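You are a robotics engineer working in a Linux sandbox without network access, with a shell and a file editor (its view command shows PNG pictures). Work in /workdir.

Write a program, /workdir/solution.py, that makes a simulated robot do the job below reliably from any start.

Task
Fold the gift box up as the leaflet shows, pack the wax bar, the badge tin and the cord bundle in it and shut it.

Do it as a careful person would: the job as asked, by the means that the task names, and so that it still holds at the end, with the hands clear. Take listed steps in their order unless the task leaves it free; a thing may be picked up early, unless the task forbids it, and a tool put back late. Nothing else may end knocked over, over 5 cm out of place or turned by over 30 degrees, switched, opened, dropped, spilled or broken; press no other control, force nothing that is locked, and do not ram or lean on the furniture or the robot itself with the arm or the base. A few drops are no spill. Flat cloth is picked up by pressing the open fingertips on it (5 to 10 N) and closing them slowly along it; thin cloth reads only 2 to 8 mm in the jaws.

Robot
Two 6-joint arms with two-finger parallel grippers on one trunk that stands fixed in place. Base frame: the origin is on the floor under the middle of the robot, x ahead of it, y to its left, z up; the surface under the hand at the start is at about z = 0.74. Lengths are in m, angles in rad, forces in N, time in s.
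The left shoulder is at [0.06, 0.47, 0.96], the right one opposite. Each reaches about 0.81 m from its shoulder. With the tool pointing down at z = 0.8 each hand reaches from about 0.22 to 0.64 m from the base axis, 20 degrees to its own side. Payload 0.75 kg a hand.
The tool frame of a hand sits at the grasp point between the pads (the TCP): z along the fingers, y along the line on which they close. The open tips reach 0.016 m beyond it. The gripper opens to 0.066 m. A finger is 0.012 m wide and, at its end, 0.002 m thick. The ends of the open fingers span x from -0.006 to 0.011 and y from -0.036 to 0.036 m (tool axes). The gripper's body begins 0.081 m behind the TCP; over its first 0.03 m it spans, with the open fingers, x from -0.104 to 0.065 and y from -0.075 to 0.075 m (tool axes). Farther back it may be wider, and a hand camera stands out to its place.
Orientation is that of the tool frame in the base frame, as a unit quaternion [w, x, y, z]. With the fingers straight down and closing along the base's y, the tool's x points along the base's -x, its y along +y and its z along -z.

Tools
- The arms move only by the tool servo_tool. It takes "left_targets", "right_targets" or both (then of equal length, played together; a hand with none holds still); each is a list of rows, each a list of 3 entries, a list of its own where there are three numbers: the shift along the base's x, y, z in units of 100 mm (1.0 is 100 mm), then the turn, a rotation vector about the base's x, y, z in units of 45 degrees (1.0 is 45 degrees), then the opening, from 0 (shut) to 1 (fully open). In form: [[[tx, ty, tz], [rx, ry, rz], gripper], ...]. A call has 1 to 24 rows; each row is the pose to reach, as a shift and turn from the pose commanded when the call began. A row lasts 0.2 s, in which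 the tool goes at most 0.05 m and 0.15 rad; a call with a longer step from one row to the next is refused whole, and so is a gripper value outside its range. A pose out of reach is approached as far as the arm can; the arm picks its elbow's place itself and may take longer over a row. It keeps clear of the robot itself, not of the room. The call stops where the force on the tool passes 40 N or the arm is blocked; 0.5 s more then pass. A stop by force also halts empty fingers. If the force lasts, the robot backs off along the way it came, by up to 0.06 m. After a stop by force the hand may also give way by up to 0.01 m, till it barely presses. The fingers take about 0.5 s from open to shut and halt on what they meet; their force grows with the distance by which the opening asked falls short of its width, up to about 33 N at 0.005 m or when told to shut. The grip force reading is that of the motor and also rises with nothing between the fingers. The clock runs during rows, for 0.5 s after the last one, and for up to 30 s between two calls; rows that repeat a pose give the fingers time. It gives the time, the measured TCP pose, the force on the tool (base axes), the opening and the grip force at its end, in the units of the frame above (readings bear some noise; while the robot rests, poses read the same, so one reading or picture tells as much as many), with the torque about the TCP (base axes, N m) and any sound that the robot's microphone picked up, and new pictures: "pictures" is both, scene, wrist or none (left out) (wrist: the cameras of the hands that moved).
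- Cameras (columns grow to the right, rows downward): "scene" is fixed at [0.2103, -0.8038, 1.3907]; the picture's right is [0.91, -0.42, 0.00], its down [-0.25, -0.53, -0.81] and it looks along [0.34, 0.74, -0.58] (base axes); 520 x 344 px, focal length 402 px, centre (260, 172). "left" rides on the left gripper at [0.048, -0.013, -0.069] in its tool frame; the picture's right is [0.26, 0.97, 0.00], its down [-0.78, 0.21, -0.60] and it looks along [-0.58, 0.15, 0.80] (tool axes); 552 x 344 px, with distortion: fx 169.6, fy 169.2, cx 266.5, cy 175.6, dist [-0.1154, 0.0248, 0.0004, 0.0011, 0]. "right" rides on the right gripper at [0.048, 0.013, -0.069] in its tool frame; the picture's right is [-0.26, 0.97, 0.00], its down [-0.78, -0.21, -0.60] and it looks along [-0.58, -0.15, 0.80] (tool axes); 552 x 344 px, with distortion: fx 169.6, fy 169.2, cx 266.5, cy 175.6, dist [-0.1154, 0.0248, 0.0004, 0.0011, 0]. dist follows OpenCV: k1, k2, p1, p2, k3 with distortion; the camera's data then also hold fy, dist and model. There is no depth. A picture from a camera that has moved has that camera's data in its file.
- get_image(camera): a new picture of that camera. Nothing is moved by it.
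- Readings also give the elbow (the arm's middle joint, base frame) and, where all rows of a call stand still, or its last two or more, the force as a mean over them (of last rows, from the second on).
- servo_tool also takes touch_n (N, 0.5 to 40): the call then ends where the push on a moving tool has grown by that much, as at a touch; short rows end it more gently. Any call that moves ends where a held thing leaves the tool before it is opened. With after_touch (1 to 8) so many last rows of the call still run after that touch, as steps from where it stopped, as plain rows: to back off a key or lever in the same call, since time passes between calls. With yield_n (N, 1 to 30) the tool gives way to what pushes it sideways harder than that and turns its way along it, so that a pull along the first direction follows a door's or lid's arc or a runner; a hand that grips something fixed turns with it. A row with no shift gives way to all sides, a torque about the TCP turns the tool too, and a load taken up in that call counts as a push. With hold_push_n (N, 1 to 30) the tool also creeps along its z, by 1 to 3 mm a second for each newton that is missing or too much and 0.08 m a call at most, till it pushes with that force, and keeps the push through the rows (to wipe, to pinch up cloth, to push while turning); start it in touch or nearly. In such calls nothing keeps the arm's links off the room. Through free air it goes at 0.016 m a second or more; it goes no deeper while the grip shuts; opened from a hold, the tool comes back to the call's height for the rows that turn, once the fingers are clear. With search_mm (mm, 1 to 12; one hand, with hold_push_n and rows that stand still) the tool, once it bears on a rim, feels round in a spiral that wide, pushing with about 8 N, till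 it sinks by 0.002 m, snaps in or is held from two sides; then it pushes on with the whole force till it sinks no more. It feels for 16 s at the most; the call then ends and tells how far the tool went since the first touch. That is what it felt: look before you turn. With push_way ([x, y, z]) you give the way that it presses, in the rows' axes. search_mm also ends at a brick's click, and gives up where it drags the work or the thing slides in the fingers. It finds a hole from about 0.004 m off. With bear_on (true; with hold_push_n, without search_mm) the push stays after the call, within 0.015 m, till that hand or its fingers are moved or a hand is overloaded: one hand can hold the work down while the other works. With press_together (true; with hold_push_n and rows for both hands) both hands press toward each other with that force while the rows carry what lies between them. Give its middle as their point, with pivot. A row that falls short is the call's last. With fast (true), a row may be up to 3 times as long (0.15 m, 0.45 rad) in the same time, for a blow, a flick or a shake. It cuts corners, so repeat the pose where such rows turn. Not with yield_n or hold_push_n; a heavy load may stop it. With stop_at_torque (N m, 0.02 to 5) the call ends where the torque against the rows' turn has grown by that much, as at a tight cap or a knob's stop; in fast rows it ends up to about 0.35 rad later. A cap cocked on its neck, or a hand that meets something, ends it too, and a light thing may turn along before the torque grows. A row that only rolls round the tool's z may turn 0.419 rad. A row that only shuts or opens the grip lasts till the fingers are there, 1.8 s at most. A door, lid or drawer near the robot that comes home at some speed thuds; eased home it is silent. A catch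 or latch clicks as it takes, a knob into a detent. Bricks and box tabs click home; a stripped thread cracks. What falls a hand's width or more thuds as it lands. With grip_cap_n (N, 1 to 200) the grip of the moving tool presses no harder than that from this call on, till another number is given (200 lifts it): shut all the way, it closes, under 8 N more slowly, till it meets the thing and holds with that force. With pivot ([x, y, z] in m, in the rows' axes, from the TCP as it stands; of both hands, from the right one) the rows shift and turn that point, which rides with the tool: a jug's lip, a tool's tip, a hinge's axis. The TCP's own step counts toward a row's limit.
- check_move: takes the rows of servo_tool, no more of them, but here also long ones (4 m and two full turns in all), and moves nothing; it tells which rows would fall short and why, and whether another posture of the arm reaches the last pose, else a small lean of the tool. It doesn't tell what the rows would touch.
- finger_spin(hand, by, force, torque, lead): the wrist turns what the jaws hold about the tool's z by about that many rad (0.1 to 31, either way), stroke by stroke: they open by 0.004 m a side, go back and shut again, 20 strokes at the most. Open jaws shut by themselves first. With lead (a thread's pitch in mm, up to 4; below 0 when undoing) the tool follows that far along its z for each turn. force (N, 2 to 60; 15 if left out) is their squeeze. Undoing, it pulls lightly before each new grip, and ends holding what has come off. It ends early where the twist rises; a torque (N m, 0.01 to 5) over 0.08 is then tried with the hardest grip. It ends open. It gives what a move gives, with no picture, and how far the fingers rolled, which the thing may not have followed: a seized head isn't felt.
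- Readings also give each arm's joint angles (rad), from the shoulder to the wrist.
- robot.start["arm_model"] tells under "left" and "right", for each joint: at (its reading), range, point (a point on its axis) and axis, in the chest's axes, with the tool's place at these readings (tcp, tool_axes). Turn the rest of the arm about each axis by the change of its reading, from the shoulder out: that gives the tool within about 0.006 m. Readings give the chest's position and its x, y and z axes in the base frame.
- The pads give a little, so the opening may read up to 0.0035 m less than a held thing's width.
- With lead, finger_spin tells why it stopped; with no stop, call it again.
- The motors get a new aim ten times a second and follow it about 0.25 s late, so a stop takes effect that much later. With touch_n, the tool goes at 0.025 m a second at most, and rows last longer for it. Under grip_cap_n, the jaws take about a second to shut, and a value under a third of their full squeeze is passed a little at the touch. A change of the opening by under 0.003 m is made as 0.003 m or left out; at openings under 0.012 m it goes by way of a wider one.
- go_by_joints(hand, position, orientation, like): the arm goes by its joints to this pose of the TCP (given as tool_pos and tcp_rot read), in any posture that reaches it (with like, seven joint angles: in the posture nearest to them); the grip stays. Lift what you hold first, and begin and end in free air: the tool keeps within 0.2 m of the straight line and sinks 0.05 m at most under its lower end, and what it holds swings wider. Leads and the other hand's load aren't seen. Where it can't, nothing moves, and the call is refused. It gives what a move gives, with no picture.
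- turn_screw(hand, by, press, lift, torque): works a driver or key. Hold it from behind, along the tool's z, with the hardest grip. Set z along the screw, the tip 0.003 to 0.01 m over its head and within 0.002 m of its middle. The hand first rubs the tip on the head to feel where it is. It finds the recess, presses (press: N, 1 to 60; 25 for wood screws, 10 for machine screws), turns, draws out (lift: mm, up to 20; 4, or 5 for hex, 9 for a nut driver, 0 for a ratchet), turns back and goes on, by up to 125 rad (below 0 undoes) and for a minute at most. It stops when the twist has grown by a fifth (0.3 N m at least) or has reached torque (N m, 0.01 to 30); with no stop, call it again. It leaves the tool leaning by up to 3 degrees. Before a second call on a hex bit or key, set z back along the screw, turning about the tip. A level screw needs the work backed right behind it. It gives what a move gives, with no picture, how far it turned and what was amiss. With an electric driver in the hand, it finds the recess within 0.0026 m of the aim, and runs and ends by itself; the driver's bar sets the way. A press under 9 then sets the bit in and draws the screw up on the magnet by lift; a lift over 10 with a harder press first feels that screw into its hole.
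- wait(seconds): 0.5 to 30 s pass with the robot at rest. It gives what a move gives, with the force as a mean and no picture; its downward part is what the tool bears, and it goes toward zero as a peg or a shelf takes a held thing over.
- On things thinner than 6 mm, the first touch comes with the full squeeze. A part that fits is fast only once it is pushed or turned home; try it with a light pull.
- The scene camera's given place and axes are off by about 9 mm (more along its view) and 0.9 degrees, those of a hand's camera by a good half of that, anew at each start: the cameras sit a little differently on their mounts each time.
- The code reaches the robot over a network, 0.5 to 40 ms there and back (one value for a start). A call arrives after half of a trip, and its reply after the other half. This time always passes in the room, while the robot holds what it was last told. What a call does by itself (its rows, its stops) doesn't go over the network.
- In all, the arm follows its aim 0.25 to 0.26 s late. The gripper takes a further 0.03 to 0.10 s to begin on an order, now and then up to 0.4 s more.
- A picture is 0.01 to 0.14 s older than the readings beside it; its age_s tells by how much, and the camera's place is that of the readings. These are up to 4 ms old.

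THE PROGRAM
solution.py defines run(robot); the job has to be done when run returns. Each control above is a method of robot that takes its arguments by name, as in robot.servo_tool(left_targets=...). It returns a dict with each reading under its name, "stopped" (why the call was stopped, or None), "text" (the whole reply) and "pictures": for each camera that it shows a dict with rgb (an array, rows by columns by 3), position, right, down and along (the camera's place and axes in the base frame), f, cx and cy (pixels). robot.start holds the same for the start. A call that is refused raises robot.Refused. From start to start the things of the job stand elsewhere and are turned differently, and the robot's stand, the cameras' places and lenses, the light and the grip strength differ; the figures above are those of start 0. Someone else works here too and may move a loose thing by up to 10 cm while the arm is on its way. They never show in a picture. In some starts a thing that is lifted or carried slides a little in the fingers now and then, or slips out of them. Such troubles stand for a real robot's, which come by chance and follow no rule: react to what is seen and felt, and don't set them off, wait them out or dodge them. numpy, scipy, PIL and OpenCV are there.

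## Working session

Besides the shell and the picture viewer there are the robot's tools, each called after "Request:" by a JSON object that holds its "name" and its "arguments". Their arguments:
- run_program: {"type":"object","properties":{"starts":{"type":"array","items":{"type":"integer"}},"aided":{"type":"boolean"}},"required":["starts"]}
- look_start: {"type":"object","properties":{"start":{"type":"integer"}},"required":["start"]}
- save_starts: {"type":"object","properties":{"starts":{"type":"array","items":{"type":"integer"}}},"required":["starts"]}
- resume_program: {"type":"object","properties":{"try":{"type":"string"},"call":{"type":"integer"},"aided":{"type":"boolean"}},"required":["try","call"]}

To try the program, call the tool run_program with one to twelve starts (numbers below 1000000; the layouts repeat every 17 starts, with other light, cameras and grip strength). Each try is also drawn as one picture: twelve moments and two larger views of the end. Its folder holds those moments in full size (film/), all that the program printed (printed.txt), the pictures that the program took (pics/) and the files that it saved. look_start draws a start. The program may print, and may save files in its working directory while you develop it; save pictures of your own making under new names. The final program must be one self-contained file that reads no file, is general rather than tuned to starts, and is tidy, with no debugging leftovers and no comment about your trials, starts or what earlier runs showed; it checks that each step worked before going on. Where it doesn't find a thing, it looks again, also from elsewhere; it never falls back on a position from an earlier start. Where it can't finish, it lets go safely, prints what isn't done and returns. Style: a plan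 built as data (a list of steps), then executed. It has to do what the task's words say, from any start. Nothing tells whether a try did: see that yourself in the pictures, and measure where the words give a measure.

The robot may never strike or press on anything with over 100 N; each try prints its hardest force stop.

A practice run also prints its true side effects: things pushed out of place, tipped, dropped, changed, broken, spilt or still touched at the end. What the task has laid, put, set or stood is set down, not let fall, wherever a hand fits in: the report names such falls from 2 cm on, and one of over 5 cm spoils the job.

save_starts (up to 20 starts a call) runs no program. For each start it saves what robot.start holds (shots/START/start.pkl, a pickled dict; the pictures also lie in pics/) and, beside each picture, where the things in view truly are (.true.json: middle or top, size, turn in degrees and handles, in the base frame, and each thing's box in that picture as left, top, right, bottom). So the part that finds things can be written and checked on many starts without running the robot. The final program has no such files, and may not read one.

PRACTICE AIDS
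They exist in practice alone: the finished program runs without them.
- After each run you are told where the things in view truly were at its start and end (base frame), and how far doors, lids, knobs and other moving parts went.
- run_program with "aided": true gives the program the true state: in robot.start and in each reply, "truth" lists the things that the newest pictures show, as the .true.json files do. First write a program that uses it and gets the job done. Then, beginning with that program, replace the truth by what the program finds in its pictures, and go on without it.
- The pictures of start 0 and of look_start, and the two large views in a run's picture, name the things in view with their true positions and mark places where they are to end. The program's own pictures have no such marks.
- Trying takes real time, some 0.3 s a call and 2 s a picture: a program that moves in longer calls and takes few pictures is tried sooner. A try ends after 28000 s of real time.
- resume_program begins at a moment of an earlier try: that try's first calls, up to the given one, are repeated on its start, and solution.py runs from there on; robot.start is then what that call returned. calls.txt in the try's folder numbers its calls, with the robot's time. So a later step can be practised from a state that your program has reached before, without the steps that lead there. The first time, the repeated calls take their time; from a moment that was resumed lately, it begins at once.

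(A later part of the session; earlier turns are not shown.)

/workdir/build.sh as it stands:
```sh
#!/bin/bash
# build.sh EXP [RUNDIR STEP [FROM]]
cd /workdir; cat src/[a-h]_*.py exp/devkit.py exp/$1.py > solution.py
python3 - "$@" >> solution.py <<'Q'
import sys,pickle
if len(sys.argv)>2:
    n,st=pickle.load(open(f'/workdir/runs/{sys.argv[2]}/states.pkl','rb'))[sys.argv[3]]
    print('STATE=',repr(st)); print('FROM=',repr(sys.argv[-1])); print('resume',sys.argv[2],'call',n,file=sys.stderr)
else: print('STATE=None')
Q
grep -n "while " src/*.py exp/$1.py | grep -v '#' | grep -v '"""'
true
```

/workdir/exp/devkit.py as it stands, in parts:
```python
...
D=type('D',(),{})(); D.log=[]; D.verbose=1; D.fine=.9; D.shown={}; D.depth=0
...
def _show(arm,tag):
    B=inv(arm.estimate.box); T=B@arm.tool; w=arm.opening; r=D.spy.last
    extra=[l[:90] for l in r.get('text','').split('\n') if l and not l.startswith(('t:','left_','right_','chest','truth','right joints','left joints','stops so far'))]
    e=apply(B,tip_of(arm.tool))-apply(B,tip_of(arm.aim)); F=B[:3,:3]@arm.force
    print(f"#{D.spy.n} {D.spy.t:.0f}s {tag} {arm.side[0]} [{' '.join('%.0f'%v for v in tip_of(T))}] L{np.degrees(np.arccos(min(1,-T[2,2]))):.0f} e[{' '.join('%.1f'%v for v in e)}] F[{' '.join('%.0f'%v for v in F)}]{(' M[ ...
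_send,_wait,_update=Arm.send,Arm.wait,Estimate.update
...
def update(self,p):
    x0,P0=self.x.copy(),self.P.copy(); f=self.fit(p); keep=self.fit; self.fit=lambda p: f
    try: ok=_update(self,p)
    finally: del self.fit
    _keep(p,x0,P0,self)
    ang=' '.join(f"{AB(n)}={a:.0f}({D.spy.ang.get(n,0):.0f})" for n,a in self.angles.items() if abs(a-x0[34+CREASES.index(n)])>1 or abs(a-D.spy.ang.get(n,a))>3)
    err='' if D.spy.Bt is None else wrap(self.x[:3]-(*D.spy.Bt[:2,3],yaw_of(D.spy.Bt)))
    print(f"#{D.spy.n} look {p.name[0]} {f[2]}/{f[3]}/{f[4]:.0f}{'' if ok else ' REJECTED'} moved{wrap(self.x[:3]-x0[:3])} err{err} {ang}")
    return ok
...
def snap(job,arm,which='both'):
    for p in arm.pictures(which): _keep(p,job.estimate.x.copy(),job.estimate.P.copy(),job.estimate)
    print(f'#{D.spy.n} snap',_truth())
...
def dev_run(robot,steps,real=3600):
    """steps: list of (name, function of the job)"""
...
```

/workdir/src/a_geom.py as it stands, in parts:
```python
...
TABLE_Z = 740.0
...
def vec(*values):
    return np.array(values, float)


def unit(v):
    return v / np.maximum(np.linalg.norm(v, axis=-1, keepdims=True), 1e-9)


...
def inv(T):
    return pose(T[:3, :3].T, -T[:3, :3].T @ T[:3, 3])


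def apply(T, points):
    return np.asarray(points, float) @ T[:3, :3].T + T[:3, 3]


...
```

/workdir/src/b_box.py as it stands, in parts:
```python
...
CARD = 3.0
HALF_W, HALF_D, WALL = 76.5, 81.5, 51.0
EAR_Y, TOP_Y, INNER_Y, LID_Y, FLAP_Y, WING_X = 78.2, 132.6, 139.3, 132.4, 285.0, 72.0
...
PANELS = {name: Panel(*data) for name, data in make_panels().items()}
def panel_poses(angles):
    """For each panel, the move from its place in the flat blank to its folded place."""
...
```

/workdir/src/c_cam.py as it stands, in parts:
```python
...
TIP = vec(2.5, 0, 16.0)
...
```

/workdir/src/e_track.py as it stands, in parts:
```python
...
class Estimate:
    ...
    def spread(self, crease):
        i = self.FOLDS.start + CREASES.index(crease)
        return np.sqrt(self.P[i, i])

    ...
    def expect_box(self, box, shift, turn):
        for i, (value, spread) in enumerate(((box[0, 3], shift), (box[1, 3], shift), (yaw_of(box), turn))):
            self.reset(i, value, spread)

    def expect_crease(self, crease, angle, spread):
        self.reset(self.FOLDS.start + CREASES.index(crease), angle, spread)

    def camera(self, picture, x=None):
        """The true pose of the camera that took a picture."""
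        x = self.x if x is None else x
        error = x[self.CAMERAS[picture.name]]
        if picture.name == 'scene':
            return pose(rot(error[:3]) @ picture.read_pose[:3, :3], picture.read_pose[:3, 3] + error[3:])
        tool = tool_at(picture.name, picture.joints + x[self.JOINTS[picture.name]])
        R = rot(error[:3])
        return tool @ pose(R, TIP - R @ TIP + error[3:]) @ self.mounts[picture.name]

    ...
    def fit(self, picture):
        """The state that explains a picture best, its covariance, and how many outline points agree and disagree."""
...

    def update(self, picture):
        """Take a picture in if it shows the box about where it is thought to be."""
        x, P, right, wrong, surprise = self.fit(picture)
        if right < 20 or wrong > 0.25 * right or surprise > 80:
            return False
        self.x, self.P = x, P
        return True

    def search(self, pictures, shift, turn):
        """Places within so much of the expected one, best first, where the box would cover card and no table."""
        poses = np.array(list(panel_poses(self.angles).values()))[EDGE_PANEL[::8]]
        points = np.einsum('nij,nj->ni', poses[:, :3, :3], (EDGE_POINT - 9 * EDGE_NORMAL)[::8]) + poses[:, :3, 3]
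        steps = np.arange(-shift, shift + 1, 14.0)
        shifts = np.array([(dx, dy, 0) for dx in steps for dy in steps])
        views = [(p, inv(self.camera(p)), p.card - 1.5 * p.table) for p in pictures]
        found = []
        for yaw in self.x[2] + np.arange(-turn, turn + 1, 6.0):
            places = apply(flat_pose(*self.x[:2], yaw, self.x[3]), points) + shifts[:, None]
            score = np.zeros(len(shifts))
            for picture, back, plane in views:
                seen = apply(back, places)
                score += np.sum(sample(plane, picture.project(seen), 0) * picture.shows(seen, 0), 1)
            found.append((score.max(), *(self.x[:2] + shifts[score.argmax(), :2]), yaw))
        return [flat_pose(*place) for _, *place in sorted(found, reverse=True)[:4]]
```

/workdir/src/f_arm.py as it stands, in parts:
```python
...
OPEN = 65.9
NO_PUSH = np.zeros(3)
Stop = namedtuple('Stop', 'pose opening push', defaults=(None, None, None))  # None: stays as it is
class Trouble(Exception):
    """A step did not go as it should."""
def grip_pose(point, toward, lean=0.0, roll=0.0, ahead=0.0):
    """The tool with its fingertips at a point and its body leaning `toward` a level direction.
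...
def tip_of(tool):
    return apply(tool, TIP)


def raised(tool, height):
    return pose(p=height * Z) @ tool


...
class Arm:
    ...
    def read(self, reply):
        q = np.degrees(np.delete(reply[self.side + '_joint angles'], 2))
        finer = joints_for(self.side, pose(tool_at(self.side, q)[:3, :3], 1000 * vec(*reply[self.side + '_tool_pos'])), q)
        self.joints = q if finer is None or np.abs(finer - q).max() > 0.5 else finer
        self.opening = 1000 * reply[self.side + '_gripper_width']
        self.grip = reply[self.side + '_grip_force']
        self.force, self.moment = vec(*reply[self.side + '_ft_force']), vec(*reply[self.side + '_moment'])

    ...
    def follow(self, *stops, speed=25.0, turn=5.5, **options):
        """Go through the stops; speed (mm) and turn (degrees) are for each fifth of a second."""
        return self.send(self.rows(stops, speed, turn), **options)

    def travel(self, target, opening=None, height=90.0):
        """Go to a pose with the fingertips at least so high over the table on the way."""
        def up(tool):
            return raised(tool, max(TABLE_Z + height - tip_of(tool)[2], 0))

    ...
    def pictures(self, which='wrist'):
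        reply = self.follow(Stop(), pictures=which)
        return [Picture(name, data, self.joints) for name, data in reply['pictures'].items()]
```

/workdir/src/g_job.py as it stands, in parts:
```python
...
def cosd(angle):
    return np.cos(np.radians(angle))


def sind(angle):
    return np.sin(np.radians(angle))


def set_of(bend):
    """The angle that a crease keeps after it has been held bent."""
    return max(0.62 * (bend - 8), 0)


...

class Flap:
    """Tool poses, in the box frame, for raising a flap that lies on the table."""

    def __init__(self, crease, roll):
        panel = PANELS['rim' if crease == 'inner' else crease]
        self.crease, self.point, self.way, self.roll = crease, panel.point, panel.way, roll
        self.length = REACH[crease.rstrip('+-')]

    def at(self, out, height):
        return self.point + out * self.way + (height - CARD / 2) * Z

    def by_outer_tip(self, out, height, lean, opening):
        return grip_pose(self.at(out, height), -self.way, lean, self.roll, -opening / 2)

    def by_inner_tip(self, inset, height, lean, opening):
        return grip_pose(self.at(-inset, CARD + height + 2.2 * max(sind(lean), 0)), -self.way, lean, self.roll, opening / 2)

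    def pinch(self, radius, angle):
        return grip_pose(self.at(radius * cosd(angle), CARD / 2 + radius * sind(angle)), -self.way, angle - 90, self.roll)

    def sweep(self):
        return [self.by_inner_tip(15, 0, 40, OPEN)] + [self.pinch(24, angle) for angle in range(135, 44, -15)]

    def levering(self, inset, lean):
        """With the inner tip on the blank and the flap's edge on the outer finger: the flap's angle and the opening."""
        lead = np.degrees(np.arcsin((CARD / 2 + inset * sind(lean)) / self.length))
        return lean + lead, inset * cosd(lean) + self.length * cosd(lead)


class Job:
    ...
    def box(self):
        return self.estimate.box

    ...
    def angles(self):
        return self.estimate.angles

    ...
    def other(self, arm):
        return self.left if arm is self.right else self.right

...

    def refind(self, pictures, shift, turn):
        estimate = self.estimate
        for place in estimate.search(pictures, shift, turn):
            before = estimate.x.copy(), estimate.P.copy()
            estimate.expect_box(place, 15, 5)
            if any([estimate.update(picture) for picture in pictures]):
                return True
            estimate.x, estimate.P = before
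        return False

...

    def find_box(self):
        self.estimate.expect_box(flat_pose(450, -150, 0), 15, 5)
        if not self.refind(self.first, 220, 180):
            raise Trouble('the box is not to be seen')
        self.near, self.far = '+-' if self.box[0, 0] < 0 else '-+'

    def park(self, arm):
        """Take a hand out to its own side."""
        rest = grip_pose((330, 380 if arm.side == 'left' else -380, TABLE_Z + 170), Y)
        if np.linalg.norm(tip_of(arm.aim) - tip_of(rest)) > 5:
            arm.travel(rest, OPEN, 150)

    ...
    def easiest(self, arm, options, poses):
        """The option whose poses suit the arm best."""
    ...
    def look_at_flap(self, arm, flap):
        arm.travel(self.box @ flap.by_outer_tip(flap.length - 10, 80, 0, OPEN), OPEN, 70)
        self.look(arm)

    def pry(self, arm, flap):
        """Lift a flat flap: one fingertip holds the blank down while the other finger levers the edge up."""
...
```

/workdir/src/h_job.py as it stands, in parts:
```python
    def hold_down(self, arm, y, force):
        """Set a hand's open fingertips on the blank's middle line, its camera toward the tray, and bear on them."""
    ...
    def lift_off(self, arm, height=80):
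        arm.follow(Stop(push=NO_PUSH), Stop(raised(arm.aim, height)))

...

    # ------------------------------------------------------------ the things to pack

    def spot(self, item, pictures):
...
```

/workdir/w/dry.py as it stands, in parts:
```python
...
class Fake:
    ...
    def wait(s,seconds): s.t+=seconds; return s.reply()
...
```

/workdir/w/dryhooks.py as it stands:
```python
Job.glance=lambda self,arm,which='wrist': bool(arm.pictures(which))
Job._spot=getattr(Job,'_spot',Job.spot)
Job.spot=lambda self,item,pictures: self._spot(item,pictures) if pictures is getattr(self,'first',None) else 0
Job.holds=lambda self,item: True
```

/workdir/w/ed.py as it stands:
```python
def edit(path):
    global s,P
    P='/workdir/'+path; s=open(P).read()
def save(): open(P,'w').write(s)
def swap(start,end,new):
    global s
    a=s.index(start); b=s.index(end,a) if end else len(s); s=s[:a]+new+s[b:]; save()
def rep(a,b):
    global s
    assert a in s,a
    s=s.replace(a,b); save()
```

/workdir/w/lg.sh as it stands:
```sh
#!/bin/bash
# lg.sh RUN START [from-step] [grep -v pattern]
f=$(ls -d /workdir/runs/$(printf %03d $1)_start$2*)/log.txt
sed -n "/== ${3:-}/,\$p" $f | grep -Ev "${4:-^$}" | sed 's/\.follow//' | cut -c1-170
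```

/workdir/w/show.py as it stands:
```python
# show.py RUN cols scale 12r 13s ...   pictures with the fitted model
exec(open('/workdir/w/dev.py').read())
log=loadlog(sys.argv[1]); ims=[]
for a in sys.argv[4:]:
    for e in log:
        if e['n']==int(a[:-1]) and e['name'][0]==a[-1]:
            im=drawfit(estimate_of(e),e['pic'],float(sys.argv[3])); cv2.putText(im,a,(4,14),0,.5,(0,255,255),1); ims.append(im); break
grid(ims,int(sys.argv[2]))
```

View /workdir/w/a.png

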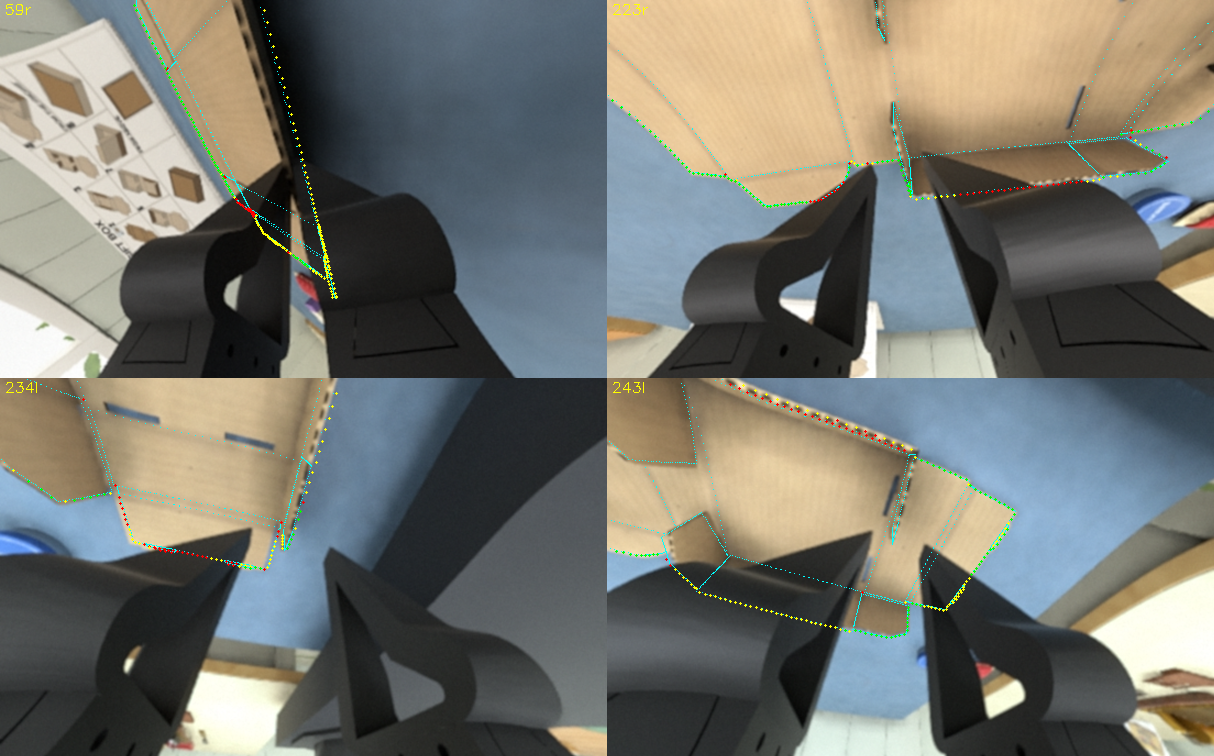

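```bash
cd /workdir; python3 - <<'E'
exec(open('w/ed.py').read())
edit('src/e_track.py')
rep('''    def camera(self, picture, x=None):''','''    def loosen(self):
        """Allow for small moves of the box, its bent creases and the joints since the last look."""
        joints = [0.03, 0.04, 0.04, 0.12, 0.12, 0.12]
        self.P += np.diag(np.r_[0.8, 0.8, 0.25, 0, joints, joints, np.zeros(18), np.where(self.x[self.FOLDS] > 5, 1.2, 0.1)] ** 2)

    def camera(self, picture, x=None):''')
swap('    def update(self, picture):','    def search(','''    def update(self, picture):
        """Take a picture in if it shows the box about where it is thought to be; gives how well it agrees."""
        x, P, right, wrong, surprise = self.fit(picture)
        score = right - 3 * wrong - 10 - 5 * max(surprise - 60, 0)
        if score > 0:
            self.x, self.P = x, P
        return score if score > 0 or wrong > 15 or surprise > 60 else 0

''')
edit('src/g_job.py')
swap('    def refind(','    def find_box(','''    def take_in(self, pictures):
        """Update the estimate; gives how well the pictures agree with it (above 0: well enough)."""
        scores = [self.estimate.update(picture) for picture in pictures]
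        return sum(score if score > 0 else 4 * score for score in scores)

    def refind(self, pictures, shift, turn):
        """Search the pictures for the box, within so much of where it was."""
        estimate = self.estimate
        x, P = estimate.x.copy(), estimate.P.copy()
        best = (0, x, P)
        for place in [estimate.box] + estimate.search(pictures, shift, turn)[:3]:
            estimate.x, estimate.P = x.copy(), P.copy()
            estimate.expect_box(place, 15, 5)
            best = max(best, (self.take_in(pictures), estimate.x, estimate.P), key=lambda found: found[0])
        score, estimate.x, estimate.P = best
        return score > 0

    def glance(self, arm, which='wrist'):
        self.estimate.loosen()
        return self.take_in(arm.pictures(which)) > 0

    def look(self, arm, which='wrist'):
        """Bring the estimate up to date; where the box is not as expected, search for it, also from higher up."""
        if self.glance(arm, which):
            return
        for attempt in range(4):
            for crease, angle in self.angles.items():
                if angle > 5:
                    self.estimate.expect_crease(crease, angle, max(self.estimate.spread(crease), 3 + 2 * attempt))
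            if self.refind(arm.pictures('both'), 140, 36):
                return
            arm.travel(grip_pose(tip_of(arm.aim) * (1, 1, 0) + (-20 * attempt, 0, TABLE_Z + 150), Y), OPEN)
        raise Trouble('the box is not to be seen')

''')
edit('src/h_job.py')
rep('''    # ------------------------------------------------------------ the things to pack
''','''    # ------------------------------------------------------------ the front wall

    @property
    def front(self):
        """The front wall's angle, and how far the rim and the inner wall are curled over together."""
        return self.angles['front'], self.angles['rim'] + self.angles['inner']

    def expect_front(self, front, curl, spread):
        self.estimate.expect_crease('front', front, spread if front else 1)
        self.estimate.expect_crease('rim', curl / 2, 2)
        self.estimate.expect_crease('inner', curl / 2, spread)

    def raise_front(self, arm, flap):
        """Pinch the inner wall and stand the front wall up with it."""
        def pinch(front, curl):
            return self.box @ grip_pose(inner_wall(front, curl, 48 - depth), Y, front + curl - 90, flap.roll)
        front, curl = self.front
        first = max(front + curl, 45)
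        edge, along = inner_wall(front, curl, 48), vec(0, -cosd(first + 5), sind(first + 5))
        depth = min((edge[2] - 4) / along[2], 24)
        tip = edge - depth * along
        entry = [self.box @ grip_pose(point, Y, first - 90, flap.roll, -22) for point in
                 (edge + (0, -12, 35), (0, edge[1] - 8, tip[2]), tip)]
        arm.follow(Stop(entry[0], 44))
        arm.follow(*map(Stop, entry[1:]), speed=8)
        arm.follow(Stop(pinch(front, first - front), 14), Stop(opening=0), Stop(), Stop(), speed=4)
        held = 0.5 < arm.opening < 9
        if held:
            for a, b in ((front, max(front, 25)), (max(front, 25), 60), (60, 90)):
                arm.follow(*(Stop(pinch(angle, 45 - angle / 15), push=-5 * Z) for angle in np.linspace(a, b, 4)[1:]), turn=2.0)
            arm.wait(10)
            arm.follow(Stop(pinch(72, 30), push=NO_PUSH), Stop(pinch(55, 22)))
            self.expect_front(set_of(90), 20, 7)
        arm.follow(Stop(opening=40), Stop(), Stop(raised(arm.aim, 50)))

    def roll_over(self, arm, flap):
        """Roll the inner wall over the ears with one fingertip, and squeeze it home against the other."""
        def stop(front, curl, off=0):
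            tip = inner_wall(front, curl, 38, CARD / 2 + off)
            lean = np.interp(curl, (70, 172), (32, 0))
            span = (tip[1] + HALF_D + CARD / 2) / cosd(lean)
            opening = np.clip(span + np.interp(curl, (50, 95, 130), (40, 0, -3)), 0, OPEN) if front > 85 else OPEN
            normal = unit(inner_wall(front, curl, 38, 0) - tip)
            push = np.interp(front + curl, (80, 140, 200, 270), (0, 5, 6, 0)) * normal - np.interp(curl, (80, 120), (0, 6)) * Z
            return Stop(self.box @ grip_pose(tip, Y, -lean, flap.roll, opening / 2 + 1), opening, push)
        front, curl = self.front
        start = stop(front, curl, 14)
        arm.travel(raised(start.pose, 30), OPEN, 110)
        arm.follow(start, speed=10)
        snap(self, arm)
        arm.follow(*(stop(a, c) for a, c in np.linspace((front, curl), (90, max(curl, 50)), 6)), speed=2.5)
        for a, b in ((50, 75), (75, 100), (100, 125), (125, 150), (150, 180)):
            arm.follow(*(stop(90, c) for c in np.linspace(a, b, 7)[1:]), speed=1.0)
        snap(self, arm)
        arm.follow(Stop(opening=0), Stop(), Stop(), Stop(), grip_cap_n=200)
        arm.wait(4)
        arm.follow(Stop(opening=30, push=NO_PUSH), Stop(), Stop(raised(arm.aim, 75)))
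        self.expect_front(90, 180, 2)
        snap(self, arm)

    # ------------------------------------------------------------ the things to pack
''')
edit('src/g_job.py')
rep('''class Flap:
''','''def inner_wall(front, curl, radius, off=0.0):
    """A point of the inner wall's middle line, so far from its crease and so far off toward its outer face."""
    poses = panel_poses({'front': front, 'rim': curl / 2, 'inner': curl / 2})
    return apply(poses['inner'], (0, -INNER_Y - radius, CARD / 2 - off))


class Flap:
''')
edit('exp/devkit.py')
rep("{'' if ok else ' REJECTED'}","{'' if ok>0 else ' REJECTED' if ok else ' blind'}")
E
cat > exp/f4.py <<'E'
exec_steps=None
def s_pry(j):
    j.park(j.right); arm=j.left
    flap=j.easiest(arm,[Flap('inner',r) for r in (0,180)],lambda f:[j.box@t for t in f.sweep()[:1]]); j.roll=flap.roll
    j.look_at_flap(arm,flap); b=j.pry(arm,flap); j.estimate.expect_box(j.box,6,2); j.expect_front(0,2*set_of(b/2),7); j.look_at_flap(arm,flap)
def s_raise(j):
    flap=Flap('inner',j.roll); j.hold_down(j.right,215,20); j.look_at_flap(j.left,flap); j.raise_front(j.left,flap); j.look(j.left,'both')
def s_roll(j): j.roll_over(j.left,Flap('inner',j.roll)); j.lift_off(j.right); j.look(j.right,'both')
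STEPS=[('END',s_pry),('raise',s_raise),('roll',s_roll)]
def run(robot): D.fine=.4; dev_run(robot,STEPS,3000)
E
./build.sh f4 029_start7 END; timeout 280 python3 w/dry.py 7 | tail -32 | cut -c1-110
```

```text
#255 1s park.travel r [2 209 147] L0 e[0.0 0.0 0.0] F[0 0 0] M[-0.91 0.01] w65.9/12 
#256 5s park.travel r [7 381 167] L0 e[0.0 0.0 -0.0] F[0 0 0] M[-0.79 0.01] w65.9/12 
#257 7s look_at_flap.travel l [0 -145 80] L0 e[0.0 0.0 0.0] F[0 0 0] M[0.61 -0.31] w65.9/12 
#259 9s pry.follow l [-0 -158 11] L4 e[0.0 0.0 0.0] F[0 0 0] M[0.83 -0.01] w65.9/12 
#261 11s pry.approach l [0 -158 5] L4 e[0.0 -0.0 0.0] F[0 0 0] M[0.99 -0.02] w65.9/12 
#262 12s pry.press l [0 -158 2] L4 e[-0.0 0.0 0.0] F[0 0 24] M[0.99 -0.02] w65.9/12 
#263 13s level_by_feel.follow l [-0 -158 1] L3 e[-0.0 0.0 0.0] F[0 0 24] M[0.99 -0.02] w65.9/12 
#264 14s pry.follow l [0 -156 1] L3 e[0.0 0.0 0.0] F[0 0 24] M[0.99 -0.02] w51.9/12 
#265 17s pry.follow l [0 -155 9] L11 e[0.0 -0.0 -0.0] F[0 0 24] M[0.99 -0.02] w51.7/12 
#266 20s wait l [0 -155 9] L11 e[0.0 -0.0 -0.0] F[0 0 24] M[0.99 -0.02] w51.7/12 
#267 23s pry.follow l [-0 -154 14] L19 e[0.0 0.0 0.0] F[0 0 24] M[0.99 -0.02] w51.4/12 
#268 26s wait l [-0 -154 14] L19 e[0.0 0.0 0.0] F[0 0 24] M[0.98 -0.02] w51.4/12 
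#269 28s pry.follow l [0 -152 18] L27 e[0.0 -0.0 -0.0] F[0 0 24] M[0.98 -0.02] w50.9/12 
#270 31s wait l [0 -152 18] L27 e[0.0 -0.0 -0.0] F[0 0 24] M[0.98 -0.02] w50.9/12 
#271 33s pry.follow l [-0 -150 22] L35 e[-0.0 0.0 0.0] F[0 0 24] M[0.98 -0.02] w50.2/12 
#272 41s wait l [-0 -150 22] L35 e[-0.0 0.0 0.0] F[0 0 24] M[0.97 -0.02] w50.2/12 
#273 42s pry.follow l [0 -150 22] L35 e[0.0 0.0 0.0] F[0 0 12] M[0.97 -0.02] w53.2/12 
#274 44s pry.follow l [0 -150 82] L35 e[0.0 -0.0 0.0] F[0 0 0] M[0.97 -0.02] w65.9/12 
#275 46s look_at_flap.travel l [0 -145 80] L0 e[0.0 -0.0 -0.0] F[0 0 0] M[0.83 -0.01] w65.9/12 
== raise at call 276
#277 52s hold_down.travel r [0 215 73] L0 e[0.0 0.0 0.0] F[0 0 0] M[-0.90 0.01] w65.9/12 
#279 53s hold_down.follow r [0 215 9] L0 e[0.0 0.0 0.0] F[0 0 0] M[-0.92 -0.00] w65.9/12 
#280 55s hold_down.press r [0 215 3] L0 e[0.0 0.0 -0.0] F[0 0 20] M[-0.99 0.00] w65.9/12 
#281 56s look_at_flap.travel l [0 -145 80] L0 e[0.0 -0.0 -0.0] F[0 0 0] M[0.83 -0.01] w65.9/12 
#283 59s raise_front.follow l [0 -182 66] L45 e[0.0 0.0 0.0] F[0 0 0] M[0.83 -0.01] w44.0/12 
#284 61s raise_front.follow l [0 -160 20] L45 e[0.0 -0.0 0.0] F[0 0 0] M[0.93 -0.01] w44.0/12 
#285 63s raise_front.follow l [0 -162 27] L45 e[0.0 -0.0 -0.0] F[0 0 0] M[0.98 -0.01] w2.5/12 
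#286 66s raise_front.follow l [0 -145 59] L22 e[0.0 0.0 -0.0] F[0 0 5] M[0.98 -0.01] w2.5/12 
#287 70s raise_front.follow l [0 -102 85] L11 e[0.0 0.0 0.0] F[0 0 5] M[0.90 -0.01] w2.5/12 
FAILED Trouble("a pose is out of the left arm's reach") [('s_raise', 1518), ('raise_front', 1254), ('follow', 
END call 287 real 0s s+=82 back=-0 be+=85 front=0 fe+=85 s-=84 rim=-0 be-=84 inner=0 fe-=84 lid=0 w+=0 w-=0 fl
close: {}resume 029_start7 call 254
```

```bash
cd /workdir; python3 - <<'E'
exec(open('w/ed.py').read())
edit('src/h_job.py')
rep("pinch(angle, 45 - angle / 15)","pinch(angle, 45 - angle / 5)")
rep("Stop(pinch(72, 30), push=NO_PUSH), Stop(pinch(55, 22))","Stop(pinch(72, 22), push=NO_PUSH), Stop(pinch(55, 18))")
rep("self.expect_front(set_of(90), 20, 7)","self.expect_front(set_of(90), 16, 7)")
E
./build.sh f4 029_start7 END; timeout 280 python3 w/dry.py 7 | tail -24 | sed 's/e\[.*w/w/' | cut -c1-110
```

```text
#286 66s raise_front.follow l [0 -147 58] L25 w2.5/12 
#287 69s raise_front.follow l [0 -107 85] L3 w2.5/12 
#288 72s raise_front.follow l [0 -65 89] L27 w2.5/12 
#289 82s wait l [0 -65 89] L27 w2.5/12 
#290 84s raise_front.follow l [0 -123 81] L17 w2.5/12 
#291 86s raise_front.follow l [0 -123 131] L17 w40.0/12 
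== roll at call 292
#293 88s roll_over.travel l [-0 -175 88] L32 w65.9/12 
#294 89s roll_over.follow l [0 -175 58] L32 w65.9/12 
#295 snap 
#297 100s roll_over.follow l [-0 -79 66] L32 w65.9/12 
#298 104s roll_over.follow l [-0 -70 52] L30 w65.9/12 
#299 108s roll_over.follow l [0 -62 42] L23 w47.6/12 
#300 111s roll_over.follow l [0 -63 30] L15 w38.2/12 
#301 114s roll_over.follow l [-0 -68 21] L7 w25.5/12 
#302 117s roll_over.follow l [-0 -78 15] L0 w6.7/12 
#303 snap 
#304 119s roll_over.follow l [-0 -78 15] L0 w2.5/12 
#305 123s wait l [-0 -78 15] L0 w2.5/12 
#306 125s roll_over.follow l [0 -78 90] L0 w30.0/12 
#307 snap 
#308 128s lift_off.follow r [-0 215 83] L0 w65.9/12 
END call 309 real 1s s+=82 back=-0 be+=85 front=0 fe+=85 s-=84 rim=-0 be-=84 inner=0 fe-=84 lid=0 w+=0 w-=0 fl
close: {}resume 029_start7 call 254
```

Request:
{"name": "resume_program", "arguments": {"try": "029_start7", "call": 254, "aided": true}}

```text
start 7: the program ran to its end; ended at 683 s after 52 calls; force stops 1, the hardest at 40 N; side effects: gift box inner is still touched; gift box lid is still touched; picture: runs/030_start7/film.png
truly, at the start (base frame, m): gift box middle [0.39, -0.269, 0.741], turned 163.0 degrees; wax bar middle [0.559, 0.059, 0.749], turned -61.0 degrees; gift box inside top [0.39, -0.27, 0.743], turned 163.0 degrees; badge tin middle [0.614, -0.123, 0.749], turned 26.0 degrees; cord bundle middle [0.511, -0.057, 0.749], turned -6.0 degrees; gift box right side middle [0.292, -0.24, 0.741], turned to -0.0 degrees (shut 90.0, open 0.0); gift box back wall middle [0.36, -0.371, 0.741], turned to -0.0 degrees (shut 90.0, open 0.0); gift box right back ear middle [0.262, -0.342, 0.741], turned to 0.0 degrees (shut 90.0, open 0.0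); gift box front wall middle [0.421, -0.166, 0.741], turned to -0.0 degrees (shut 90.0, open 0.0); gift box right front ear middle [0.323, -0.137, 0.741], turned to -0.0 degrees (shut 90.0, open 0.0); gift box left side middle [0.488, -0.298, 0.741], turned to -0.0 degrees (shut 90.0, open 0.0); gift box wall top middle [0.429, -0.138, 0.741], turned to -0.0 degrees (shut 90.0, open 0.0); gift box left back ear middle [0.457, -0.4, 0.741], turned to 0.0 degrees (shut 90.0, open 0.0); gift box inner wall middle [0.437, -0.111, 0.741], turned to 0.0 degrees (shut 90.0, open 0.0); gift box left front ear middle [0.518, -0.195, 0.741], turned to -0.0 degrees (shut 90.0, open 0.0); gift box lid middle [0.331, -0.469, 0.741], turned to 0.0 degrees (shut 90.0, open 0.0)
truly, at the end (base frame, m): gift box middle [0.334, -0.003, 0.741], turned 177.0 degrees; wax bar middle [0.437, 0.325, 0.749], turned -90.0 degrees; gift box inside top [0.334, -0.005, 0.743], turned 177.0 degrees; badge tin middle [0.515, 0.225, 0.749], turned 5.0 degrees; cord bundle middle [0.539, 0.324, 0.749], turned 90.0 degrees; gift box wall top middle [0.338, 0.075, 0.795], turned to 35.9 degrees (shut 90.0, open 0.0); gift box lid middle [0.324, -0.212, 0.741], turned to 0.0 degrees (shut 90.0, open 0.0); gift box inner wall middle [0.337, 0.047, 0.795], turned to 59.3 degrees (shut 90.0, open 0.0); gift box front wall middle [0.338, 0.077, 0.767], turned to 91.8 degrees (shut 90.0, open 0.0); gift box left front ear middle [0.389, 0.066, 0.771], turned to 102.7 degrees (shut 90.0, open 0.0); gift box right front ear middle [0.286, 0.071, 0.771], turned to 102.7 degrees (shut 90.0, open 0.0); gift box left lid wing middle [0.415, -0.22, 0.742], turned to 0.1 degrees (shut 90.0, open 0.0); gift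 box right lid wing middle [0.232, -0.211, 0.742], turned to 0.1 degrees (shut 90.0, open 0.0); gift box lid flap middle [0.319, -0.309, 0.742], turned to 0.4 degrees (shut 90.0, open 0.0); gift box back wall middle [0.329, -0.11, 0.741], turned to -0.0 degrees (shut 90.0, open 0.0); gift box left side middle [0.414, -0.007, 0.767], turned to 82.5 degrees (shut 90.0, open 0.0)
truly, parts that move: gift box right side turns from 90 (shut) to 0 (open) degrees: -0 at the start, -0 to 138.4 on the way, 80.9 at the end; gift box back wall turns from 90 (shut) to 0 (open) degrees: -0 at the start, -0.7 to 3.2 on the way, -0 at the end; gift box right back ear turns from 90 (shut) to 0 (open) degrees: 0 at the start, -5.5 to 143.9 on the way, 84.9 at the end; gift box front wall turns from 90 (shut) to 0 (open) degrees: -0 at the start, -2.4 to 92.9 on the way, 91.8 at the end; gift box right front ear turns from 90 (shut) to 0 (open) degrees: -0 at the start, -5.4 to 143.8 on the way, 102.7 at the end; gift box left side turns from 90 (shut) to 0 (open) degrees: -0 at the start, -0 to 140 on the way, 82.5 at the end; gift box wall top turns from 90 (shut) to 0 (open) degrees: -0 at the start, -0.2 to 35.9 on the way, 35.9 at the end; gift box left back ear turns from 90 (shut) to 0 (open) degrees: 0 at the start, -7.9 to 142.3 on the way, 83.7 at the end
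FAILED Trouble('the left arm halted: stopped in row 15 (left hand): the force on the tool passed its limit at 40 N (the readings are from after the stop); th [('s_roll', 1519), ('roll_over', 1277), ('follow', 773), ('send', 1438), ('send', 746), ('play', 743)]
END call 306 real 121s s+=81 back=-0 be+=85 front=92 fe+=103 s-=82 rim=36 be-=84 inner=59 fe-=103 lid=0 w+=0 w-=0 flap=0
```

```bash
cd /workdir; w/lg.sh 30 7 | cut -c1-150; python3 w/show.py 030_start7 2 1.0 $(ls runs/030_start7/my_* | tail -4 | sed 's/.*my_0*\([0-9]*\)_\(.\).*/\1\2/')
```

```text
== END at call 254
#255 562s park.travel r [2 210 145] L0 e[0.7 0.8 -1.5] F[0 1 -2] M[-0.03 0.07] w66.0/0 | 337,5,-180 
#256 566s park.travel r [7 381 166] L0 e[-0.4 0.4 -0.7] F[-4 -1 0] M[0.01 -0.05] w66.0/0 | 337,5,-180 
#257 567s look_at_flap.travel l [-1 -145 80] L0 e[-1.1 0.1 -0.5] F[-4 5 -2] M[-0.05 -0.08] w66.0/0 | 337,5,-180 
#258 look l 71/9/1 moved[ 0.4  0.5 -0. ] err[ 0.8 -3.9 -0. ] s+=86(82) s-=79(84)
#259 570s pry l [1 -159 12] L4 e[0.5 -1.0 0.9] F[0 2 2] M[-0.06 -0.04] w66.0/0 | 337,5,-180 
#260 look l 58/0/3 moved[ 1.1  0.4 -0.1] err[ 1.9 -3.4 -0.1] s+=86(82) s-=80(84)
#261 572s pry.approach l [1 -158 6] L4 e[0.8 -0.6 1.1] F[1 0 2] M[-0.07 -0.03] w66.0/0 | 337,5,-180 
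#262 573s pry.press l [1 -159 2] L4 e[0.7 -1.2 -0.4] F[3 -0 25] M[-0.72 -0.07] w65.5/0 | 337,5,-180 
#263 574s level_by_feel l [1 -159 2] L4 e[0.7 -0.2 0.7] F[2 0 23] M[-0.58 -0.12] w65.3/0 | 337,5,-180 
#264 575s level_by_feel l [1 -159 1] L3 e[0.7 -0.2 0.1] F[1 1 20] M[-0.58 -0.18] w65.5/0 | 337,5,-180 
#265 576s level_by_feel l [1 -159 1] L3 e[0.8 -0.1 -0.3] F[2 -2 22] M[-0.57 -0.07] w65.5/0 | 337,5,-180 
#266 576s level_by_feel l [1 -159 1] L2 e[0.8 -0.0 -0.6] F[4 -3 20] M[0.38 -0.04] w65.5/0 | 337,5,-180 
#267 577s pry.bear l [1 -159 1] L2 e[0.8 -0.0 -0.6] F[4 -4 22] M[0.77 0.02] w65.5/0 | 337,5,-180 
#268 578s pry.bear l [1 -159 1] L2 e[0.7 -0.1 -0.6] F[1 -4 26] M[0.74 -0.18] w65.8/0 | 337,5,-180 rim=0.3
#269 579s pry l [1 -157 1] L2 e[0.9 -0.3 -0.6] F[4 -5 24] M[0.79 0.10] w61.2/14 | 337,6,-180 
#270 583s pry l [1 -157 8] L11 e[1.3 -0.6 -0.9] F[5 -7 27] M[0.83 -0.04] w60.5/15 | 337,6,-180 rim=8.0 inner=8.2
#271 586s wait l [1 -157 9] L11 e[1.3 -0.6 -0.8] F[4 -8 25] M[0.83 -0.03] w60.5/15 | 338,6,-180 
#272 588s pry l [1 -155 13] L18 e[1.3 -0.3 -1.1] F[8 -10 29] M[0.81 -0.06] w60.0/13 | 338,6,-180 rim=12.1 inner=13.2
#273 590s pry.bear l [1 -155 13] L19 e[1.4 -0.3 -1.0] F[7 -9 26] M[0.69 0.05] w59.8/15 | 338,6,-180 
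#274 593s wait l [1 -155 13] L19 e[1.3 -0.2 -0.9] F[6 -9 27] M[0.72 0.02] w59.8/15 | 338,6,-180 
#275 596s pry l [0 -157 15] L26 e[0.3 -3.7 -2.4] F[9 -13 26] M[0.71 -0.19] w52.8/11 | 337,5,180 s+=85.9 fe+=82.4 rim=13.3 inner=18.8 fe-=86.6
#276 599s wait l [-0 -157 15] L27 e[-0.0 -3.6 -2.5] F[8 -11 26] M[0.79 -0.29] w52.6/10 | 337,5,180 
#277 601s pry l [-3 -153 18] L33 e[-3.2 -2.0 -3.3] F[6 -11 26] M[0.96 -0.59] w51.4/6 | 334,2,178 s+=91.8 fe+=86.0 rim=10.5 inner=29.0 fe-=95.9
#278 610s wait l [-4 -152 18] L33 e[-3.5 -1.6 -3.3] F[5 -10 25] M[0.98 -0.40] w51.1/5 | 334,1,177 rim=8.5 inner=31.3
#279 611s pry l [-5 -151 19] L34 e[-4.7 -0.6 -2.9] F[0 -3 8] M[0.23 -0.04] w53.3/0 | 333,0,177 s+=82.5 fe+=85.1 rim=0.2 inner=13.5 fe-=97.7
#280 613s pry l [0 -151 80] L35 e[0.4 -0.6 -1.4] F[1 -1 -4] M[0.09 0.04] w66.0/0 | 333,-3,178 s+=82.1 s-=83.0 fe-=84.3
#281 616s look_at_flap.travel l [-0 -145 80] L0 e[-0.2 -0.7 -0.0] F[-5 6 -2] M[-0.04 -0.06] w66.0/0 | 333,-3,178 
#282 look l 66/0/3 moved[-3.2 -7.6 -1.8] err[ 2.6 -3.1  0.1] rim=7(0) inner=6(14) s+=86(82) s-=80(83)
== raise at call 282
#283 621s hold_down.travel r [0 215 72] L0 e[0.2 0.1 -1.0] F[-1 -1 2] M[0.06 -0.05] w66.0/0 | 333,-3,178 
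#284 look r 190/4/9 moved[-2.8  0.1 -0.6] err[-0.2 -3.  -0.5] rim=8(0) inner=7(14) s+=83(82) fe+=84(85) s-=83(83) fe-=85(84)
#285 623s hold_down r [0 215 9] L0 e[0.5 0.2 -0.1] F[0 -0 2] M[0.06 -0.04] w66.0/0 | 333,-3,178 
#286 624s hold_down.press r [0 215 3] L0 e[0.5 0.4 -0.3] F[-2 -2 22] M[0.16 0.23] w65.8/0 | 333,-3,178 
#287 625s look_at_flap.travel l [1 -146 79] L0 e[0.6 -1.1 -0.7] F[4 -4 0] M[0.06 0.07] w66.0/0 | 333,-3,178 
#288 look l 66/0/1 moved[ 0.1 -0.1 -0. ] err[-0.  -3.  -0.5] rim=7(0) inner=7(14)
#289 628s raise_front l [1 -183 62] L45 e[0.6 -0.4 -1.8] F[-2 1 3] M[-0.09 -0.03] w43.9/0 | 333,-3,178 
#290 631s raise_front l [2 -163 19] L45 e[1.7 -0.6 -0.5] F[4 -2 2] M[0.04 0.04] w43.9/0 | 333,-3,178 
#291 633s raise_front l [4 -160 32] L46 e[4.5 3.9 2.3] F[-2 5 -4] M[0.32 -0.13] w2.2/31 | 331,-2,178 tilt1 z0 back=0.6 front=4.6 rim=8.6 inner=28.1
#292 636s raise_front l [6 -149 56] L25 e[5.9 -1.4 -4.5] F[3 -1 -3] M[0.20 0.32] w1.9/31 | 332,-2,178 tilt4 z6 back=3.2 front=10.8 rim=12.7 inner=37.5
#293 639s raise_front l [5 -109 82] L4 e[5.0 -2.6 -5.7] F[7 -8 2] M[0.02 -0.24] w1.9/31 | 333,-2,178 back=-0.0 front=57.7 rim=7.7 inner=28.4
#294 642s raise_front l [5 -64 87] L27 e[5.2 -0.5 -3.7] F[10 -15 3] M[-0.09 0.09] w1.9/31 | 333,-2,177 s+=81.4 front=91.7 fe+=100.3 rim=5.7 inner=20.8
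#295 653s wait l [5 -63 87] L28 e[4.8 0.6 -3.6] F[8 -11 3] M[-0.12 -0.02] w1.9/31 | 334,-3,177 s+=80.9 front=92.2 fe+=103.2 fe-=103.9
#296 655s raise_front l [3 -123 82] L17 e[3.4 1.2 -1.7] F[-4 6 -3] M[-0.07 -0.24] w1.9/31 | 334,-3,177 tilt1 z2 back=0.7 front=53.8 fe+=85.1 rim=1.0 i
#297 658s raise_front l [1 -124 133] L17 e[0.7 0.6 -0.9] F[1 -0 -3] M[0.09 0.05] w39.8/0 | 334,-3,177 back=-0.1 front=52.3
#298 look s 192/0/1 moved[-0.1  0.2 -0.2] err[-1.1 -2.8  0.2] front=48(52) rim=8(1) inner=9(18)
#298 look l 154/7/6 moved[ 0.8 -1.  -0.2] err[-0.3 -3.8  0.1] front=51(52) rim=8(1) inner=11(18)
== roll at call 298
#299 660s roll_over.travel l [-1 -174 90] L32 e[-0.7 -1.1 0.5] F[-1 2 3] M[-0.03 -0.09] w66.0/0 | 334,-3,177 
#300 662s roll_over l [0 -174 59] L32 e[0.2 -0.8 -0.7] F[-1 -0 2] M[-0.02 -0.09] w66.0/0 | 334,-3,177 
#301 snap | 334,-3,177 
#303 672s roll_over l [-0 -87 61] L31 e[-0.1 -7.7 -5.5] F[5 -6 4] M[0.10 -0.00] w65.8/0 | 334,-3,177 front=91.9 fe+=100.2 s-=80.7 rim=11.7 inner=34.9 
#304 676s roll_over l [0 -77 48] L30 e[0.0 -6.5 -4.4] F[5 -6 3] M[0.19 0.11] w65.8/0 | 334,-3,177 front=92.9 fe+=107.1 s-=80.3 rim=34.1 inner=41.4 fe-
#305 680s roll_over l [-2 -67 47] L23 e[-1.9 -5.5 4.5] F[9 -15 18] M[0.59 -0.01] w47.3/0 | 334,-3,177 fe+=105.9 s-=81.1 rim=35.7 inner=55.2 fe-=105.9
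#306 684s roll_over HALT l [-3 -63 48] L18 e[0.0 0.0 0.0] F[-1 1 3] M[-0.01 -0.09] w42.7/0 | 334,-3,177 front=91.8 fe+=103.0 s-=82.5 inner=59.3 fe-=10
FAILED Trouble('the left arm halted: stopped in row 15 (left hand): the force on the tool passed its limit at 40 N (the readings are from after the st
END call 306 real 121s s+=81 back=-0 be+=85 front=92 fe+=103 s-=82 rim=36 be-=84 inner=59 fe-=103 lid=0 w+=0 w-=0 flap=0
```

View /workdir/runs/030_start7/film.png

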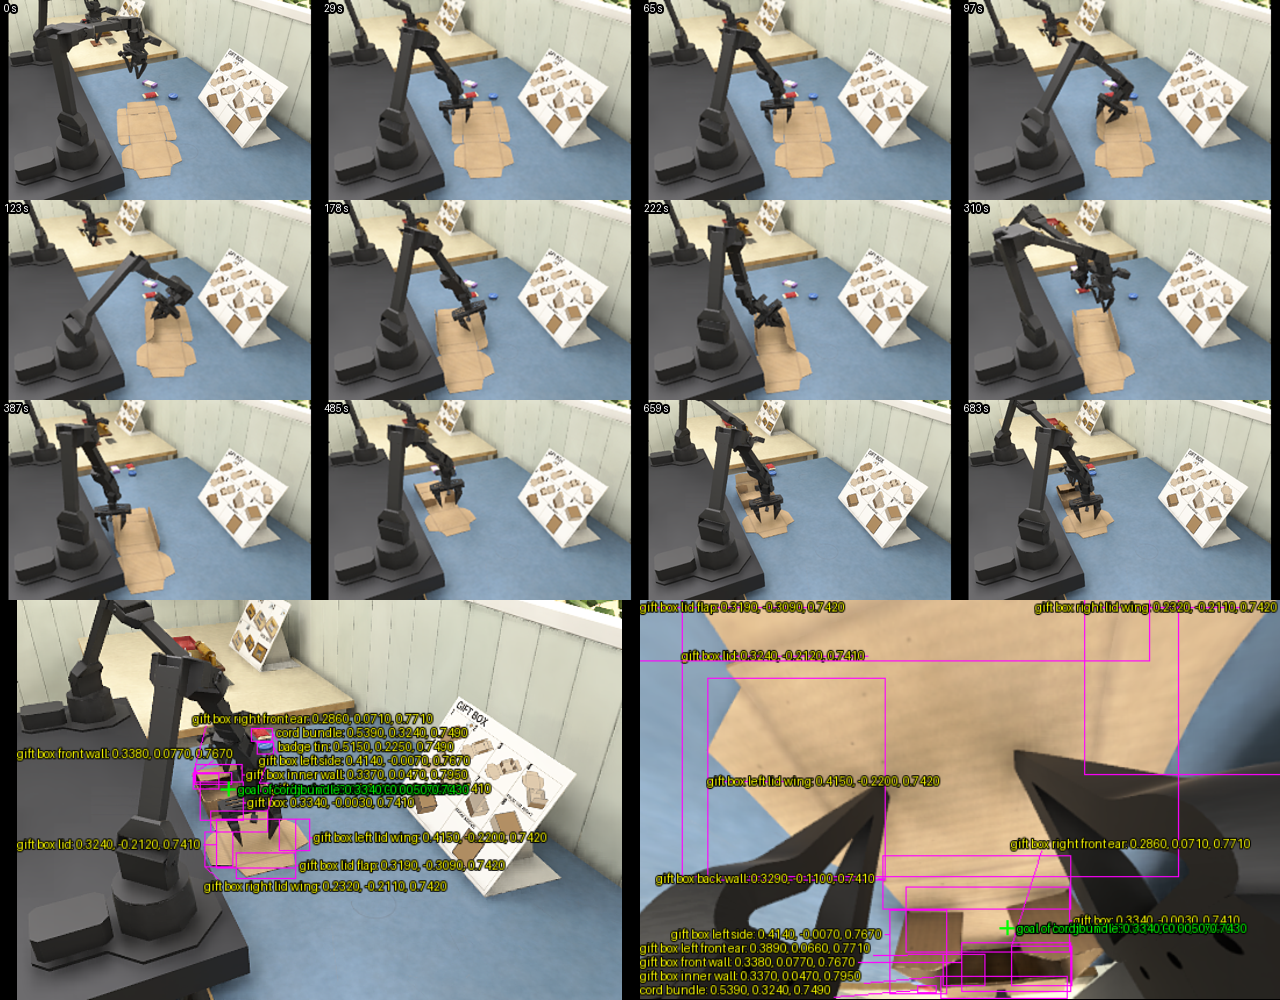

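```bash
cd /workdir; python3 - <<'E'
exec(open('w/ed.py').read())
edit('src/h_job.py')
swap('''        def stop(front, curl, off=0):''','''        arm.follow(Stop(opening=0), Stop(), Stop(), Stop(), grip_cap_n=200)
        arm.wait(4)''','''        def stop(front, curl, off=0):
            tip = inner_wall(front, curl, 38, CARD / 2 + off)
            lean = np.interp(curl, (70, 172), (32, 0))
            outward, across = vec(0, -sind(front), -cosd(front)), vec(0, cosd(lean), sind(lean))
            span = (CARD / 2 - (tip - PANELS['front'].point) @ outward) / max(-across @ outward, 0.1)
            opening = np.clip(span + np.interp(curl, (60, 100, 140), (40, 0, -3)), 0, OPEN)
            normal = unit(inner_wall(front, curl, 38, 0) - tip)
            push = np.interp(front + curl, (80, 140, 200, 270), (0, 5, 6, 0)) * normal - np.interp(curl, (80, 120), (0, 6)) * Z
            return Stop(self.box @ grip_pose(tip, Y, -lean, flap.roll, opening / 2 + 1), opening, push)
        front, curl = self.front
        start = stop(front, curl, 14)
        arm.travel(raised(start.pose, 30), OPEN, 110)
        arm.follow(start, speed=10)
        path = ((front, curl), (64, 30), (74, 45), (77, 60), (78, 75), (79, 90), (80, 105), (83, 120), (87, 135), (89, 150), (90, 165), (90, 180))
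        for a, b in zip(path, path[1:]):
            arm.follow(*(stop(*state) for state in np.linspace(a, b, 4)), speed=1.5)
            chain(self, arm)
''')
E
cat >> exp/devkit.py <<'E'
def chain(j,arm):
    T=inv(j.box)@arm.tool; tips=[apply(T,TIP+s*arm.opening/2*Y) for s in (1,-1)]; tips.sort(key=lambda p:p[1]); P=panel_poses(D.spy.ang)
    a=apply(inv(P['inner']),tips[1]); b=apply(inv(P['front']),tips[0])
    print(f"   inner r {-a[1]-INNER_Y:.0f} off {-a[2]:.1f}  outer r {-b[1]-HALF_D:.0f} off {-b[2]:.1f}  front {D.spy.ang['front']:.0f} curl {D.spy.ang['rim']+D.spy.ang['inner']:.0f}")
E
sed -i 's/ M\[%.2f %.2f\]/ M[%.1f %.1f]/; s/if D.fine<.5 else '"''"'} w/if D.fine<.3 else '"''"'} w/' exp/devkit.py
sed -i 's/D.fine=.4/D.fine=.9/' exp/f4.py
./build.sh f4 030_start7 roll; timeout 280 python3 w/dry.py 7 | tail -3 | cut -c1-110
```

```text
#316 43s lift_off.follow r [-1 214 83] L0 e[-0.0 -0.0 -0.0] F[0 0 0] w65.9/12 
END call 317 real 0s s+=81 back=-0 be+=85 front=52 fe+=85 s-=83 rim=1 be-=84 inner=18 fe-=84 lid=0 w+=0 w-=0 f
close: {}resume 030_start7 call 298
```

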